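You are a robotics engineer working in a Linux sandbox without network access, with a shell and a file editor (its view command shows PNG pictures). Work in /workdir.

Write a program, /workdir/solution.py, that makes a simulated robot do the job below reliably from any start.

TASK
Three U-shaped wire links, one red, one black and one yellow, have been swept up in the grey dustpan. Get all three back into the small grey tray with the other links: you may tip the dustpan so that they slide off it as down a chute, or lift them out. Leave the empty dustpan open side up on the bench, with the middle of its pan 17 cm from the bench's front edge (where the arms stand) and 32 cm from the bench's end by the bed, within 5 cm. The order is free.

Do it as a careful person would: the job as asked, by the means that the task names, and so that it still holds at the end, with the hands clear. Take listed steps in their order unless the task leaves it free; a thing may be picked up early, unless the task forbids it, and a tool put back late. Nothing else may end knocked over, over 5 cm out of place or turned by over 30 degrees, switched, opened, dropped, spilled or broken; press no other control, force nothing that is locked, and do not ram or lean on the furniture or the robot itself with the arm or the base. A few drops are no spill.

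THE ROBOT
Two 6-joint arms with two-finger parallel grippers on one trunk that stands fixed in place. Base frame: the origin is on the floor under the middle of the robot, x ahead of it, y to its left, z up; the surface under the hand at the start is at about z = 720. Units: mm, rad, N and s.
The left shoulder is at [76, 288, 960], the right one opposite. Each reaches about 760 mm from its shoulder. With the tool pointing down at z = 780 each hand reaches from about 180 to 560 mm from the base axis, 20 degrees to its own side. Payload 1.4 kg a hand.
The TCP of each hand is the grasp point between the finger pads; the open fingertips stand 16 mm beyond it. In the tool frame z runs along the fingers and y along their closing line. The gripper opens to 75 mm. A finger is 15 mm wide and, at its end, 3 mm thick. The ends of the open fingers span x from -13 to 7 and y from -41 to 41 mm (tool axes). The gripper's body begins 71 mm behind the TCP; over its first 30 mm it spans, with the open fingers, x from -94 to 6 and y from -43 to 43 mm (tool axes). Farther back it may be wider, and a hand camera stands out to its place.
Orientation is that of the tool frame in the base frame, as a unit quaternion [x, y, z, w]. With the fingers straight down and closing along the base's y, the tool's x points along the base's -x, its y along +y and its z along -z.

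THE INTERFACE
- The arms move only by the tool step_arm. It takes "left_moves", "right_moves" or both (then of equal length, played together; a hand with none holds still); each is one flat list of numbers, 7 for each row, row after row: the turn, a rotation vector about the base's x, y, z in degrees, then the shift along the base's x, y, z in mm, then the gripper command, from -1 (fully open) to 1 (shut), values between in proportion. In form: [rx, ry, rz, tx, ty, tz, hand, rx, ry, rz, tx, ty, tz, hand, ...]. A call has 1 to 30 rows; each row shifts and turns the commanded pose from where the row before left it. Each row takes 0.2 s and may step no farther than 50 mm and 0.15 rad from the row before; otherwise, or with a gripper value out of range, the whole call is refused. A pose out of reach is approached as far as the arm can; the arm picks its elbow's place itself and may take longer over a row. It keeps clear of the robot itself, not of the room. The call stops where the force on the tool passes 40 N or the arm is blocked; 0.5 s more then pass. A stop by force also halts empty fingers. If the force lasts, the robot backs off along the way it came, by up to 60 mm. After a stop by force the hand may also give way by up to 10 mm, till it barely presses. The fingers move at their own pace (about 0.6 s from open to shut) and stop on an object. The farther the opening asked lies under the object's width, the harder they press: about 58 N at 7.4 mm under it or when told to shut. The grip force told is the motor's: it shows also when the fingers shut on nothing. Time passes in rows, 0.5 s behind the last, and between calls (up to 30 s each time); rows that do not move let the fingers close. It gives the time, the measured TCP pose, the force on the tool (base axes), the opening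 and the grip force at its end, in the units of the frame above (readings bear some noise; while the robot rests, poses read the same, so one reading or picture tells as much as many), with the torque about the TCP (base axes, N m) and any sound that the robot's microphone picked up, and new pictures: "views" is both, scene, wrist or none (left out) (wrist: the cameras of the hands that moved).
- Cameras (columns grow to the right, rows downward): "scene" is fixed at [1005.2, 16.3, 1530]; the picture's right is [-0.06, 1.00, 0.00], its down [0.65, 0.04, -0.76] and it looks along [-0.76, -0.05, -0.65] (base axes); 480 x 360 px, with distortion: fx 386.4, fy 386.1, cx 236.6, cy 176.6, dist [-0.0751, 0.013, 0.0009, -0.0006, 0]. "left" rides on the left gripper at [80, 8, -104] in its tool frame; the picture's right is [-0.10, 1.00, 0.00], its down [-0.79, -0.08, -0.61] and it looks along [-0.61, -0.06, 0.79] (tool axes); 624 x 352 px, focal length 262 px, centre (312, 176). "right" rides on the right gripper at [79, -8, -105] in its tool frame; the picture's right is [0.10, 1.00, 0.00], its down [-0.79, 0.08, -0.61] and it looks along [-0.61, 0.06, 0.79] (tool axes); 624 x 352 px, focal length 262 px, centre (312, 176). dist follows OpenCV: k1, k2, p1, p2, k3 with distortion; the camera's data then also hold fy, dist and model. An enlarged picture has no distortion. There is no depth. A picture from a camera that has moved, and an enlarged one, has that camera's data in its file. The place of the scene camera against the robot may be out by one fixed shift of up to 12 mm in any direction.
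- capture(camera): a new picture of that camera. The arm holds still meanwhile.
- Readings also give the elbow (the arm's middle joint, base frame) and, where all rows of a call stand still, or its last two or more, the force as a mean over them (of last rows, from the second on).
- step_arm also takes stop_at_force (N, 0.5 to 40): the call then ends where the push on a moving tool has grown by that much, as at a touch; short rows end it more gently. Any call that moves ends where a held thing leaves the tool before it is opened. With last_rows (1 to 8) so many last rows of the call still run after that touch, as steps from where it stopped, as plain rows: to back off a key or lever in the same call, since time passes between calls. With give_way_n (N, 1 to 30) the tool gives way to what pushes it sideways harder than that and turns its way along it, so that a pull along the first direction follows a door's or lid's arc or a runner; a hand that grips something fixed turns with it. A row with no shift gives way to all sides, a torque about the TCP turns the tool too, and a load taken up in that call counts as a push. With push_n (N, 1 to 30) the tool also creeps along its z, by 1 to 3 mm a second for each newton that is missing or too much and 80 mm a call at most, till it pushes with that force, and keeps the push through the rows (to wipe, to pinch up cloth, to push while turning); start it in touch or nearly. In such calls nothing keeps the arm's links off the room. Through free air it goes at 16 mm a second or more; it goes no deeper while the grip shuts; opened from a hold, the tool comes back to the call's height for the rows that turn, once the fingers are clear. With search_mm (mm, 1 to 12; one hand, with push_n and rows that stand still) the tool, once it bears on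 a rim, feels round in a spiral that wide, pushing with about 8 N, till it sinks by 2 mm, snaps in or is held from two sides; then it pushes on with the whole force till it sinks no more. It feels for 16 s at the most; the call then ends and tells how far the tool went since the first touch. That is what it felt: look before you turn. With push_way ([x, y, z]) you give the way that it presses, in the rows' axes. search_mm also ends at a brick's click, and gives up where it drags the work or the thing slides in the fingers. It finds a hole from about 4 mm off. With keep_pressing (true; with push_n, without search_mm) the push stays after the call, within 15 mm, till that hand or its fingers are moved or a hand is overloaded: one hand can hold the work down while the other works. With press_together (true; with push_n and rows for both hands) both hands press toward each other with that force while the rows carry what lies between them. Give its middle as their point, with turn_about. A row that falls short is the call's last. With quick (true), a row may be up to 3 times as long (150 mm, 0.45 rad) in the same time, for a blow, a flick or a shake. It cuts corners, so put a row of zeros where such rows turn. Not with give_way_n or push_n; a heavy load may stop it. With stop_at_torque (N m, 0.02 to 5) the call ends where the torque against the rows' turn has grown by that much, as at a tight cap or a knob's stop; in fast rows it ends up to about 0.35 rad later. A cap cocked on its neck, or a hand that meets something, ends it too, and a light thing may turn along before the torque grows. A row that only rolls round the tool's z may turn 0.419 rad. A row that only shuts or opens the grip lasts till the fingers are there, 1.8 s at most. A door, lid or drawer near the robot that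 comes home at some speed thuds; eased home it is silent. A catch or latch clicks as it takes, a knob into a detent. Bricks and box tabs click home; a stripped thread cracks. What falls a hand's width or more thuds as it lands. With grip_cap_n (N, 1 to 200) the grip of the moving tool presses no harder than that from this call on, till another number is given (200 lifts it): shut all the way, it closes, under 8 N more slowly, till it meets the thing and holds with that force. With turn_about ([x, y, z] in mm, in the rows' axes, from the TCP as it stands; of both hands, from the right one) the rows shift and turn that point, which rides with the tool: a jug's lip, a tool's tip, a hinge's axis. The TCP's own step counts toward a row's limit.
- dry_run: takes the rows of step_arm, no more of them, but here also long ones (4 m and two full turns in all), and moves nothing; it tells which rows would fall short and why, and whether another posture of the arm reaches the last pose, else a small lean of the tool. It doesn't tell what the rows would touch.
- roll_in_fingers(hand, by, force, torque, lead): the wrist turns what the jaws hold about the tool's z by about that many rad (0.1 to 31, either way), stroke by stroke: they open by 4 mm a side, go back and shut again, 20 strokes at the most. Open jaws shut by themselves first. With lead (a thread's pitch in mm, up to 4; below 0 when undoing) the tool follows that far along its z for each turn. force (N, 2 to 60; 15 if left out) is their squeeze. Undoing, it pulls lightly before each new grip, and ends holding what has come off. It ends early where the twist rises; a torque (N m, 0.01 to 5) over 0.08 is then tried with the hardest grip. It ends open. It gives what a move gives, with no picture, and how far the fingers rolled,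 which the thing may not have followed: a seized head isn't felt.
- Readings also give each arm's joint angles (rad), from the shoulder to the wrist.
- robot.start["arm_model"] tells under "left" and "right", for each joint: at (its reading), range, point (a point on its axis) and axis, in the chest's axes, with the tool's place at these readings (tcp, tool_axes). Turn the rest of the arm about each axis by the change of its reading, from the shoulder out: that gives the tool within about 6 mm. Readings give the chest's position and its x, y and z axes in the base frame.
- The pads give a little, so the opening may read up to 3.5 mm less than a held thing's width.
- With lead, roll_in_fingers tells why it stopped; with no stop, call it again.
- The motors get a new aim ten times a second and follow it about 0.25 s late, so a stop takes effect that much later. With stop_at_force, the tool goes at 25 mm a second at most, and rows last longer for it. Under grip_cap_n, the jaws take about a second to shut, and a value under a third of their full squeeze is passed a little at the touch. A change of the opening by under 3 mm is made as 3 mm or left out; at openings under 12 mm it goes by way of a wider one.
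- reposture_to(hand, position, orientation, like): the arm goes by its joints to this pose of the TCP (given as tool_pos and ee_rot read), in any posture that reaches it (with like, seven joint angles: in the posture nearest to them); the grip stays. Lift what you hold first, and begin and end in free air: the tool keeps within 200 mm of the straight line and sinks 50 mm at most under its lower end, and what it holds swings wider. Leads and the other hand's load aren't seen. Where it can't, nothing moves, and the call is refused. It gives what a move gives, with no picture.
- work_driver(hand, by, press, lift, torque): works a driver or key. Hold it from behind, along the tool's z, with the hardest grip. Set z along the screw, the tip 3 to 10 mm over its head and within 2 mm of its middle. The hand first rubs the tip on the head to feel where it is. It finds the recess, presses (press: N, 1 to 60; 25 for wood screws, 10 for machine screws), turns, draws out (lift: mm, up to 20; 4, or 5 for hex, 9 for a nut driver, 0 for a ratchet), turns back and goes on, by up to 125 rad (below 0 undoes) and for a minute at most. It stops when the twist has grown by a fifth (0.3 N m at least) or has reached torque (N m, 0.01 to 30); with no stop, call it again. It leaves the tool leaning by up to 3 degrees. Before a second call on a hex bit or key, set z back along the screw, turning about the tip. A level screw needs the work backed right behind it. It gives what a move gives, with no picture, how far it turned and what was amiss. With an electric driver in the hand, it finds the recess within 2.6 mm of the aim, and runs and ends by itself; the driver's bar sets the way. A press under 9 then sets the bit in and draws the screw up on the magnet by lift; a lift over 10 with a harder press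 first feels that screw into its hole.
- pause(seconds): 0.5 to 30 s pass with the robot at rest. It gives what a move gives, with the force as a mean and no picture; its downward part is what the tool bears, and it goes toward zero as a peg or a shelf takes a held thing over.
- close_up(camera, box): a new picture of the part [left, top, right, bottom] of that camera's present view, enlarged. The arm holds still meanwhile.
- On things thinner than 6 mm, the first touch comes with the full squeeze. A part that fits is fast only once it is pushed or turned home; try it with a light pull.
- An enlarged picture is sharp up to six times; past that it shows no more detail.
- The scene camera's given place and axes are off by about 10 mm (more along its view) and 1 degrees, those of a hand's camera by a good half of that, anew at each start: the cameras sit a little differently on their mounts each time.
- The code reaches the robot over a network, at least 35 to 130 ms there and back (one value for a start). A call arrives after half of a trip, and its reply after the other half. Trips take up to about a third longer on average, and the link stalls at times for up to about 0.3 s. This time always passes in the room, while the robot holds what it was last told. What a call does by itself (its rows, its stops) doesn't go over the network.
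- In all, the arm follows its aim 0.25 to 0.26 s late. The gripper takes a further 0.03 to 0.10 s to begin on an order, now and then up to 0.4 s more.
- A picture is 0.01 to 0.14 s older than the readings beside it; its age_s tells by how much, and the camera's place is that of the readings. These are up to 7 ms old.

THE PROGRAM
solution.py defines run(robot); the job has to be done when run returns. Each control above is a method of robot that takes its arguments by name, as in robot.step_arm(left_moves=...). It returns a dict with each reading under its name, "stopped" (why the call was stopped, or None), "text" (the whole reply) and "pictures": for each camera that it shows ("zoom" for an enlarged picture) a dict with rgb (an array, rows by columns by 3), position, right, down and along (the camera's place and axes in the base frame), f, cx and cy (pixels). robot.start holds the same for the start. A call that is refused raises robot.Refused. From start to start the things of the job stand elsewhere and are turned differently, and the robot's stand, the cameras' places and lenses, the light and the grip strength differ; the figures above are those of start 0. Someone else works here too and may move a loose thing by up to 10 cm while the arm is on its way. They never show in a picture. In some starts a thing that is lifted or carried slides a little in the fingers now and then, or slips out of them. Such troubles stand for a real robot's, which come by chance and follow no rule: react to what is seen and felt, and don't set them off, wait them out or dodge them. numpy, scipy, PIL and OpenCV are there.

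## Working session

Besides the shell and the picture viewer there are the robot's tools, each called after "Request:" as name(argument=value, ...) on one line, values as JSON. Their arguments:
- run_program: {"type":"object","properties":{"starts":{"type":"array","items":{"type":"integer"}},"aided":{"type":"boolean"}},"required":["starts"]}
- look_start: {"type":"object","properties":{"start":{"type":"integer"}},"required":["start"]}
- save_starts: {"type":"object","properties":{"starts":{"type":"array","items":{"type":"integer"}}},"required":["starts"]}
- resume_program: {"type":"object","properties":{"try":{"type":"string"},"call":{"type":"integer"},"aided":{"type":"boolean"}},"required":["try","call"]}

Start 0 reads:
time: 0.0
left_tool_pos: [326.5, 63.0, 941.0]
left_ee_rot: [0.003, 1.0, -0.003, 0.0]
left_contact_force: [-0.1, -0.2, -1.4]
left_wrist_torque: [0.0, 0.01, 0.0]
left_finger_gap: 75.1
left_grasp_force: 0.0
left_joint angles: [0.649, 0.464, 0.0, 1.405, 1.269, 1.566, 0.644]
left_elbow: [170.1, 216.1, 1196.0]
right_tool_pos: [373.9, -282.2, 939.9]
right_ee_rot: [0.001, 1.0, 0.003, 0.004]
right_contact_force: [0.1, 0.2, -0.5]
right_wrist_torque: [0.02, 0.01, 0.04]
right_finger_gap: 75.1
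right_grasp_force: 0.0
right_joint angles: [0.047, 0.332, 0.0, 1.595, 1.208, 1.566, 0.049]
right_elbow: [165.7, -295.0, 1210.0]
chest position: [0.1, 0.0, 959.9]
chest axes: [[1.0, -0.0002, 0.0], [0.0002, 1.0, 0.0], [0.0, 0.0, 1.0]]
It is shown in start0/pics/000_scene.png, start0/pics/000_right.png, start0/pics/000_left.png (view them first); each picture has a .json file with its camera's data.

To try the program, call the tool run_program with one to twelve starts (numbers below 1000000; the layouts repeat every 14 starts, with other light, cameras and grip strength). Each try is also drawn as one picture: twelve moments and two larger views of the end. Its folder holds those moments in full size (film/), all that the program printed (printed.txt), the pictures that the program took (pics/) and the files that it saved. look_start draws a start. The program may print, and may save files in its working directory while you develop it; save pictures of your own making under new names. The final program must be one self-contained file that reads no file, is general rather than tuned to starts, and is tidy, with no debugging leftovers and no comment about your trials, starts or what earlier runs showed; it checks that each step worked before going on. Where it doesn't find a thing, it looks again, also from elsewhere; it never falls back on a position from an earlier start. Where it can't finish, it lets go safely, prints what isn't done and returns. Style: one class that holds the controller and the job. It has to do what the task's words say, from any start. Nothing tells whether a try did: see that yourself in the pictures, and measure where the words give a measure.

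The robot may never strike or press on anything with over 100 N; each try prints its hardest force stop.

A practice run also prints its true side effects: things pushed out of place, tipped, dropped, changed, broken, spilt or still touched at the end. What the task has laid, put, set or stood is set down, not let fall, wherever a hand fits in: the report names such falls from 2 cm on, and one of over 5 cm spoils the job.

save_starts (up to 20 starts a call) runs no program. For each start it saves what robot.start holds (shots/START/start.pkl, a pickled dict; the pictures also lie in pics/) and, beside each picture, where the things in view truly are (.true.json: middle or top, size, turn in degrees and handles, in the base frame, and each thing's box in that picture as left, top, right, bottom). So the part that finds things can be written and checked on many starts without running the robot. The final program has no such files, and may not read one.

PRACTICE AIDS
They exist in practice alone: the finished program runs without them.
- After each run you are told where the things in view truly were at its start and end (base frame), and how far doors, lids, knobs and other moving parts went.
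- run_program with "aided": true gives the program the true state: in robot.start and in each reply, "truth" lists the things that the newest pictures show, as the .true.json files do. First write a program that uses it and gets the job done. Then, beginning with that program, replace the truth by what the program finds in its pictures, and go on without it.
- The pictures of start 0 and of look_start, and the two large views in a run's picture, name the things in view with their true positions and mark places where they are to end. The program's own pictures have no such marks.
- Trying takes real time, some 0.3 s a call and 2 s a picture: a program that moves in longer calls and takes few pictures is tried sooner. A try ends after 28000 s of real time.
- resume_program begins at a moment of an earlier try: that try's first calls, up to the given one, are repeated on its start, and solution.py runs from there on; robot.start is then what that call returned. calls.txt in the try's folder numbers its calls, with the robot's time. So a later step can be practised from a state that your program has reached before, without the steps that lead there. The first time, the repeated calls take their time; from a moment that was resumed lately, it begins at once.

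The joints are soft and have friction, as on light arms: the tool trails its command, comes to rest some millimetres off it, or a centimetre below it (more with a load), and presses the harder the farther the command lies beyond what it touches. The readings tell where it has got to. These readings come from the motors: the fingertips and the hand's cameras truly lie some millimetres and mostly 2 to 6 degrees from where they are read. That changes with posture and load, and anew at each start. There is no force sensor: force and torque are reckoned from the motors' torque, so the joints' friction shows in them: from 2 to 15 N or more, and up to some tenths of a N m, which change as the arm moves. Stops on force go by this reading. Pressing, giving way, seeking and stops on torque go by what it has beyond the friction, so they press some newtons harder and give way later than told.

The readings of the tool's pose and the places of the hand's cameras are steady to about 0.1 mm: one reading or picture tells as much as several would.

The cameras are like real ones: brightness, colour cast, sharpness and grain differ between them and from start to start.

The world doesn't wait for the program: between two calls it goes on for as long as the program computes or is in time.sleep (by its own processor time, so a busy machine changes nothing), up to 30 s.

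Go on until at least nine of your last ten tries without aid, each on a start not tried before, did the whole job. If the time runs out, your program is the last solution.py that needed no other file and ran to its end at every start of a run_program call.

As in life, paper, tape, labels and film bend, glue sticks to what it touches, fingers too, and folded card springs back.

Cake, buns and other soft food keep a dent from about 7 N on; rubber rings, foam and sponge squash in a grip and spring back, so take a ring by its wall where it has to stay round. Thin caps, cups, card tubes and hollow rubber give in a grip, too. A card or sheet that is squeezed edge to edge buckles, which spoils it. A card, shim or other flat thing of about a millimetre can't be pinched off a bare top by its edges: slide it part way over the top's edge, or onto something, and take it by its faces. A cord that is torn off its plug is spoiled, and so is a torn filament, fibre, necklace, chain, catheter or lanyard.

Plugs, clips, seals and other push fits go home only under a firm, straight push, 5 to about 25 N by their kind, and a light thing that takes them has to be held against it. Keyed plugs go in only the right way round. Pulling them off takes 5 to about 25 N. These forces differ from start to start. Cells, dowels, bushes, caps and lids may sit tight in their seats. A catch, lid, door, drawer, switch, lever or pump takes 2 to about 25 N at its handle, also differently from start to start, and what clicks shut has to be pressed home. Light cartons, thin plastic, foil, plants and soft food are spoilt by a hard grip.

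```bash
cd /workdir; ls -laR . | head -50; cat start0/pics/*.json; nproc; python3 -V
```

```text
.:
total 16
drwxr-xr-x  4 agent agent 4096 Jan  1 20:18 .
drwxr-xr-x 22 root  root  4096 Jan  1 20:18 ..
drwxr-xr-x  2 agent agent 4096 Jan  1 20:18 pics
drwxr-xr-x  3 agent agent 4096 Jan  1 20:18 start0

./pics:
total 8
drwxr-xr-x 2 agent agent 4096 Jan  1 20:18 .
drwxr-xr-x 4 agent agent 4096 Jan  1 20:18 ..

./start0:
total 12
drwxr-xr-x 3 agent agent 4096 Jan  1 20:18 .
drwxr-xr-x 4 agent agent 4096 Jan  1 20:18 ..
drwxr-xr-x 2 agent agent 4096 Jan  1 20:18 pics

./start0/pics:
total 1052
drwxr-xr-x 2 agent agent   4096 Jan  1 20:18 .
drwxr-xr-x 3 agent agent   4096 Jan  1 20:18 ..
-rw-r--r-- 1 agent agent    196 Jan  1  1970 000_left.json
-rw-r--r-- 1 agent agent 405551 Jan  1  1970 000_left.png
-rw-r--r-- 1 agent agent    194 Jan  1  1970 000_right.json
-rw-r--r-- 1 agent agent 340099 Jan  1  1970 000_right.png
-rw-r--r-- 1 agent agent    273 Jan  1  1970 000_scene.json
-rw-r--r-- 1 agent agent 302019 Jan  1  1970 000_scene.png
{"position": [246.6, 70.6, 1045.7], "right": [0.1013, 0.9949, -0.0064], "down": [0.7867, -0.0761, 0.6126], "along": [0.609, -0.0671, -0.7903], "f": 261.5, "cx": 312.0, "cy": 176.0, "age_s": 0.037}{"position": [294.0, -290.3, 1044.1], "right": [-0.097, 0.9953, 0.0043], "down": [0.782, 0.0735, 0.619], "along": [0.6158, 0.0634, -0.7854], "f": 261.5, "cx": 312.0, "cy": 176.0, "age_s": 0.031}{"position": [1005.2, 16.3, 1530.0], "right": [-0.0625, 0.998, 0.0], "down": [0.6486, 0.0406, -0.7601], "along": [-0.7586, -0.0475, -0.6498], "f": 386.4, "cx": 236.6, "cy": 176.6, "fy": 386.1, "dist": [-0.0751, 0.013, 0.0009, -0.0006, 0], "model": "radial", "age_s": 0.052}2
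Python 3.13.15
```

View /workdir/start0/pics/000_scene.png

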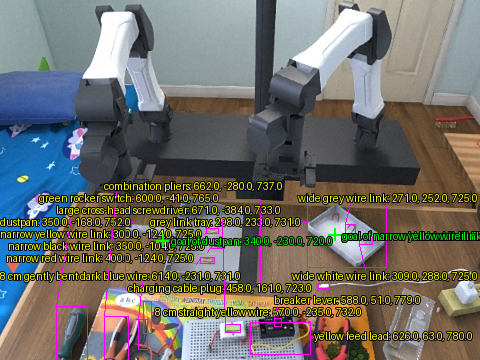

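View /workdir/start0/pics/000_right.png

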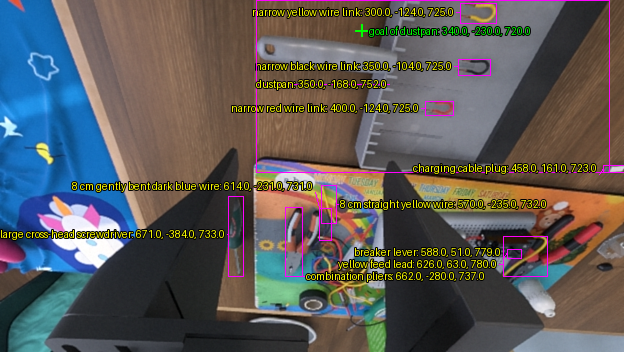

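View /workdir/start0/pics/000_left.png

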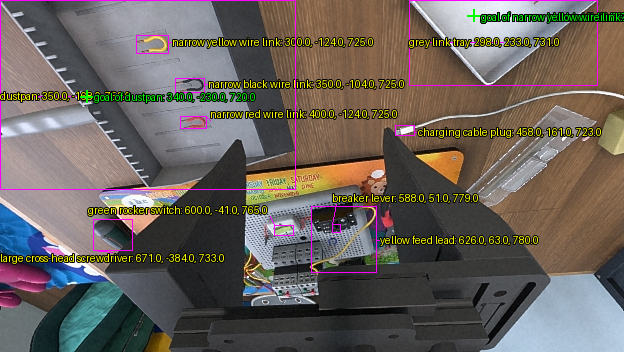

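Request:
save_starts(starts=[0,1,2,3,4,5,6,7,8,9,10,11,12,13])

```text
shots/0: start.pkl, pics/000_scene.true.json, pics/000_right.true.json, pics/000_left.true.json
shots/1: start.pkl, pics/000_scene.true.json, pics/000_right.true.json, pics/000_left.true.json
shots/2: start.pkl, pics/000_scene.true.json, pics/000_right.true.json, pics/000_left.true.json
shots/3: start.pkl, pics/000_scene.true.json, pics/000_right.true.json, pics/000_left.true.json
shots/4: start.pkl, pics/000_scene.true.json, pics/000_right.true.json, pics/000_left.true.json
shots/5: start.pkl, pics/000_scene.true.json, pics/000_right.true.json, pics/000_left.true.json
shots/6: start.pkl, pics/000_scene.true.json, pics/000_right.true.json, pics/000_left.true.json
shots/7: start.pkl, pics/000_scene.true.json, pics/000_right.true.json, pics/000_left.true.json
shots/8: start.pkl, pics/000_scene.true.json, pics/000_right.true.json, pics/000_left.true.json
shots/9: start.pkl, pics/000_scene.true.json, pics/000_right.true.json, pics/000_left.true.json
shots/10: start.pkl, pics/000_scene.true.json, pics/000_right.true.json, pics/000_left.true.json
shots/11: start.pkl, pics/000_scene.true.json, pics/000_right.true.json, pics/000_left.true.json
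shots/12: start.pkl, pics/000_scene.true.json, pics/000_right.true.json, pics/000_left.true.json
shots/13: start.pkl, pics/000_scene.true.json, pics/000_right.true.json, pics/000_left.true.json
```

```bash
cd /workdir; ls shots/0 shots/0/pics; cat shots/0/pics/000_scene.true.json; echo; python3 -c "
import pickle,pprint
d=pickle.load(open('shots/0/start.pkl','rb'))
for k,v in d.items():
    if k=='pictures':
        for c,p in v.items(): print(c,{a:(b if a!='rgb' else b.shape) for a,b in p.items()})
    else: print(k,':',v)
"
```

```text
shots/0:
pics
start.pkl

shots/0/pics:
000_left.json
000_left.png
000_left.true.json
000_right.json
000_right.png
000_right.true.json
000_scene.json
000_scene.png
000_scene.true.json
{"time_s": 0.0, "things": [{"name": "narrow red wire link", "centre": [400.0, -124.0, 725.0], "size": [33.0, 16.0, 3.0], "yaw": -90.0, "tilt": 0, "foot_top_z": [723.0, 727.0], "box": [200, 257, 214, 263]}, {"name": "grey link tray", "centre": [298.0, 233.0, 731.0], "size": [170.0, 120.0, 22.0], "yaw": -137.0, "tilt": 0, "foot_top_z": [720.0, 742.0], "box": [307, 205, 386, 267]}, {"name": "narrow black wire link", "centre": [350.0, -104.0, 725.0], "size": [33.0, 16.0, 3.0], "yaw": -90.0, "tilt": 0, "foot_top_z": [724.0, 727.0], "box": [211, 242, 224, 248]}, {"name": "narrow yellow wire link", "centre": [300.0, -124.0, 725.0], "size": [33.0, 16.0, 3.0], "yaw": -90.0, "tilt": 0, "foot_top_z": [723.0, 727.0], "box": [206, 228, 218, 233]}, {"name": "dustpan", "centre": [350.0, -168.0, 752.0], "size": [343.0, 245.0, 64.0], "yaw": 90.0, "tilt": 0, "foot_top_z": [720.0, 783.0], "handles": [[350.0, -287.0, 769.0]], "box": [125, 199, 260, 289]}, {"name": "bench front", "top": [300.0, 0.0, 720.0], "size": [1000.0, 220.0], "yaw": -90.0}, {"name": "charging cable plug",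 "centre": [458.0, 161.0, 723.0], "size": [25.0, 10.0, 6.0], "yaw": -78.0, "tilt": 0, "foot_top_z": [720.0, 725.0], "box": [318, 283, 329, 288]}, {"name": "8 cm straight yellow wire", "centre": [570.0, -235.0, 732.0], "corners": [[606.0, -218.0, 732.0], [606.0, -218.0, 732.0], [532.0, -251.0, 732.0], [532.0, -251.0, 732.0]], "top_z": 732.0, "box": [143, 301, 151, 333]}, {"name": "wide grey wire link", "centre": [271.0, 252.0, 725.0], "size": [33.0, 18.0, 3.0], "yaw": -35.0, "tilt": 0, "foot_top_z": [724.0, 727.0], "box": [345, 224, 355, 233]}, {"name": "breaker lever", "centre": [588.0, 51.0, 779.0], "moves": "turns", "axis": [0.99, 0.15, 0.0], "pivot": [589.0, 48.0, 772.0], "now": -22.0, "shut_open": [-22.0, 22.0], "box": [274, 318, 281, 326]}, {"name": "wide white wire link", "centre": [309.0, 288.0, 725.0], "size": [33.0, 18.0, 3.0], "yaw": -58.0, "tilt": 0, "foot_top_z": [724.0, 727.0], "box": [359, 236, 372, 244]}, {"name": "8 cm gently bent dark blue wire", "centre": [614.0, -231.0, 731.0], "corners": [[650.0, -238.0, 731.0], [650.0, -238.0, 731.0], [578.0, -237.0, 731.0], [578.0, -237.0, 731.0]], "top_z": 731.0, "box": [138, 319, 147, 349]}, {"name": "large cross-head screwdriver", "centre": [671.0, -384.0, 733.0], "size": [212.0, 32.0, 32.0], "yaw": 2.0, "tilt": 2, "foot_top_z": [713.0, 754.0], "box": [56, 306, 87, 366]}, {"name": "green rocker switch", "centre": [600.0, -41.0, 765.0], "moves": "turns", "axis": [0.98, 0.17, 0.0], "pivot": [600.0, -42.0, 763.0], "now": -8.0, "shut_open": [-8.0, 8.0], "box": [225, 324, 240, 332]}, {"name": "yellow feed lead", "centre": [626.0, 63.0, 780.0], "corners": [[671.0, 6.0, 806.0], [588.0, 116.0, 758.0], [573.0, 102.0, 755.0], [656.0, -2.0, 806.0]], "top_z": 807.0, "box": [250, 322, 310, 354]}, {"name": "combination pliers",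 "centre": [662.0, -280.0, 737.0], "size": [170.0, 39.0, 14.0], "yaw": -7.0, "tilt": 0, "foot_top_z": [730.0, 744.0], "box": [104, 316, 128, 367]}]}
stopped : None
text : time: 0.0
left_tool_pos: [326.5, 63.0, 941.0]
left_ee_rot: [0.003, 1.0, -0.003, 0.0]
left_contact_force: [-0.1, -0.2, -1.4]
left_wrist_torque: [0.0, 0.01, 0.0]
left_finger_gap: 75.1
left_grasp_force: 0.0
left_joint angles: [0.649, 0.464, 0.0, 1.405, 1.269, 1.566, 0.644]
left_elbow: [170.1, 216.1, 1196.0]
right_tool_pos: [373.9, -282.2, 939.9]
right_ee_rot: [0.001, 1.0, 0.003, 0.004]
right_contact_force: [0.1, 0.2, -0.5]
right_wrist_torque: [0.02, 0.01, 0.04]
right_finger_gap: 75.1
right_grasp_force: 0.0
right_joint angles: [0.047, 0.332, 0.0, 1.595, 1.208, 1.566, 0.049]
right_elbow: [165.7, -295.0, 1210.0]
chest position: [0.1, 0.0, 959.9]
chest axes: [[1.0, -0.0002, 0.0], [0.0002, 1.0, 0.0], [0.0, 0.0, 1.0]]
time : 0.0
left_tool_pos : [326.5, 63.0, 941.0]
left_ee_rot : [0.003, 1.0, -0.003, 0.0]
left_contact_force : [-0.1, -0.2, -1.4]
left_wrist_torque : [0.0, 0.01, 0.0]
left_finger_gap : 75.1
left_grasp_force : 0.0
left_joint angles : [0.649, 0.464, 0.0, 1.405, 1.269, 1.566, 0.644]
left_elbow : [170.1, 216.1, 1196.0]
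right_tool_pos : [373.9, -282.2, 939.9]
right_ee_rot : [0.001, 1.0, 0.003, 0.004]
right_contact_force : [0.1, 0.2, -0.5]
right_wrist_torque : [0.02, 0.01, 0.04]
right_finger_gap : 75.1
right_grasp_force : 0.0
right_joint angles : [0.047, 0.332, 0.0, 1.595, 1.208, 1.566, 0.049]
right_elbow : [165.7, -295.0, 1210.0]
chest position : [0.1, 0.0, 959.9]
chest axes : [[1.0, -0.0002, 0.0], [0.0002, 1.0, 0.0], [0.0, 0.0, 1.0]]
scene {'position': array([1005.2,   16.3, 1530. ]), 'right': array([-0.0625,  0.998 ,  0.    ]), 'down': array([ 0.6486,  0.0406, -0.7601]), 'along': array([-0.7586, -0.0475, -0.6498]), 'f': 386.4, 'cx': 236.6, 'cy': 176.6, 'fy': 386.1, 'dist': array([-0.0751,  0.013 ,  0.0009, -0.0006,  0.    ]), 'model': 'radial', 'age_s': 0.052, 'rgb': (360, 480, 3)}
right {'position': array([ 294. , -290.3, 1044.1]), 'right': array([-0.097 ,  0.9953,  0.0043]), 'down': array([0.782 , 0.0735, 0.619 ]), 'along': array([ 0.6158,  0.0634, -0.7854]), 'f': 261.5, 'cx': 312.0, 'cy': 176.0, 'age_s': 0.031, 'rgb': (352, 624, 3)}
left {'position': array([ 246.6,   70.6, 1045.7]), 'right': array([ 0.1013,  0.9949, -0.0064]), 'down': array([ 0.7867, -0.0761,  0.6126]), 'along': array([ 0.609 , -0.0671, -0.7903]), 'f': 261.5, 'cx': 312.0, 'cy': 176.0, 'age_s': 0.037, 'rgb': (352, 624, 3)}
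arm_model : {'left': {'at': [0.64996, 0.46478, 0.0, 1.40534, 1.26851, 1.56556, 0.64472], 'range': [[-2.58309, 3.01942], [-1.53589, 2.05949], [0.0, 0.0], [0.03491, 3.05433], [-1.53589, 1.53589], [0.03491, 3.10669], [-2.05949, 2.05949]], 'point': [[60.0, 300.0, -40.9], [75.9, 287.9, 0.0], [75.9, 287.9, 0.0], [170.1, 216.3, 236.0], [370.6, 63.9, 221.1], [402.2, 39.9, 147.2], [370.7, 63.6, 111.8]], 'axis': [[0.0, 0.0, -1.0], [0.6052, 0.7961, 0.0], [0.0, 0.0, 0.0], [0.6052, 0.7961, 0.0], [0.6052, 0.7961, 0.0], [0.7961, -0.6052, 0.0031], [0.0007, 0.006, 1.0]], 'slides': [False, False, False, False, False, False, False], 'tcp': [326.6, 63.0, -19.2], 'tool_axes': [[-1.0, 0.0052, 0.0007], [0.0052, 1.0, -0.006], [-0.0007, -0.006, -1.0]]}, 'right': {'at': [0.04695, 0.33161, 0.0, 1.59453, 1.20742, 1.56556, 0.04852], 'range': [[-2.58309, 3.01942], [-1.53589, 2.05949], [0.0, 0.0], [0.03491, 3.05433], [-1.53589, 1.53589], [0.03491, 3.10669], [-2.05949, 2.05949]], 'point': [[60.0, -300.0, -40.9], [80.0, -299.0, 0.0], [80.0, -299.0, 0.0], [165.9, -295.0, 249.6], [416.1, -283.2, 220.6], [456.2, -281.4, 146.9], [417.0, -283.0, 111.3]], 'axis': [[0.0, 0.0, 1.0], [-0.0469, 0.9989, 0.0], [0.0, 0.0, 0.0], [-0.0469, 0.9989, 0.0], [-0.0469, 0.9989, 0.0], [-0.9989, -0.0469, -0.0079], [0.0076, 0.0055, -1.0]], 'slides': [False, False, False, False, False, False, False], 'tcp': [374.0, -282.2, -20.0], 'tool_axes': [[-1.0, 0.0016, -0.0076], [0.0015, 1.0, 0.0055], [0.0076, 0.0055, -1.0]]}}
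```

```bash
cd /workdir; python3 -c "
from PIL import Image
import numpy as np
for name,rng in (('a',range(0,6)),('b',range(6,12)),('c',range(12,14))):
    W=Image.new('RGB',(1440,720))
    for k,i in enumerate(rng):
        W.paste(Image.open(f'shots/{i}/pics/000_scene.png'),((k%3)*480,(k//3)*360))
    W.save(f'/tmp/sc_{name}.png')
"
```

```text
(no output)
```

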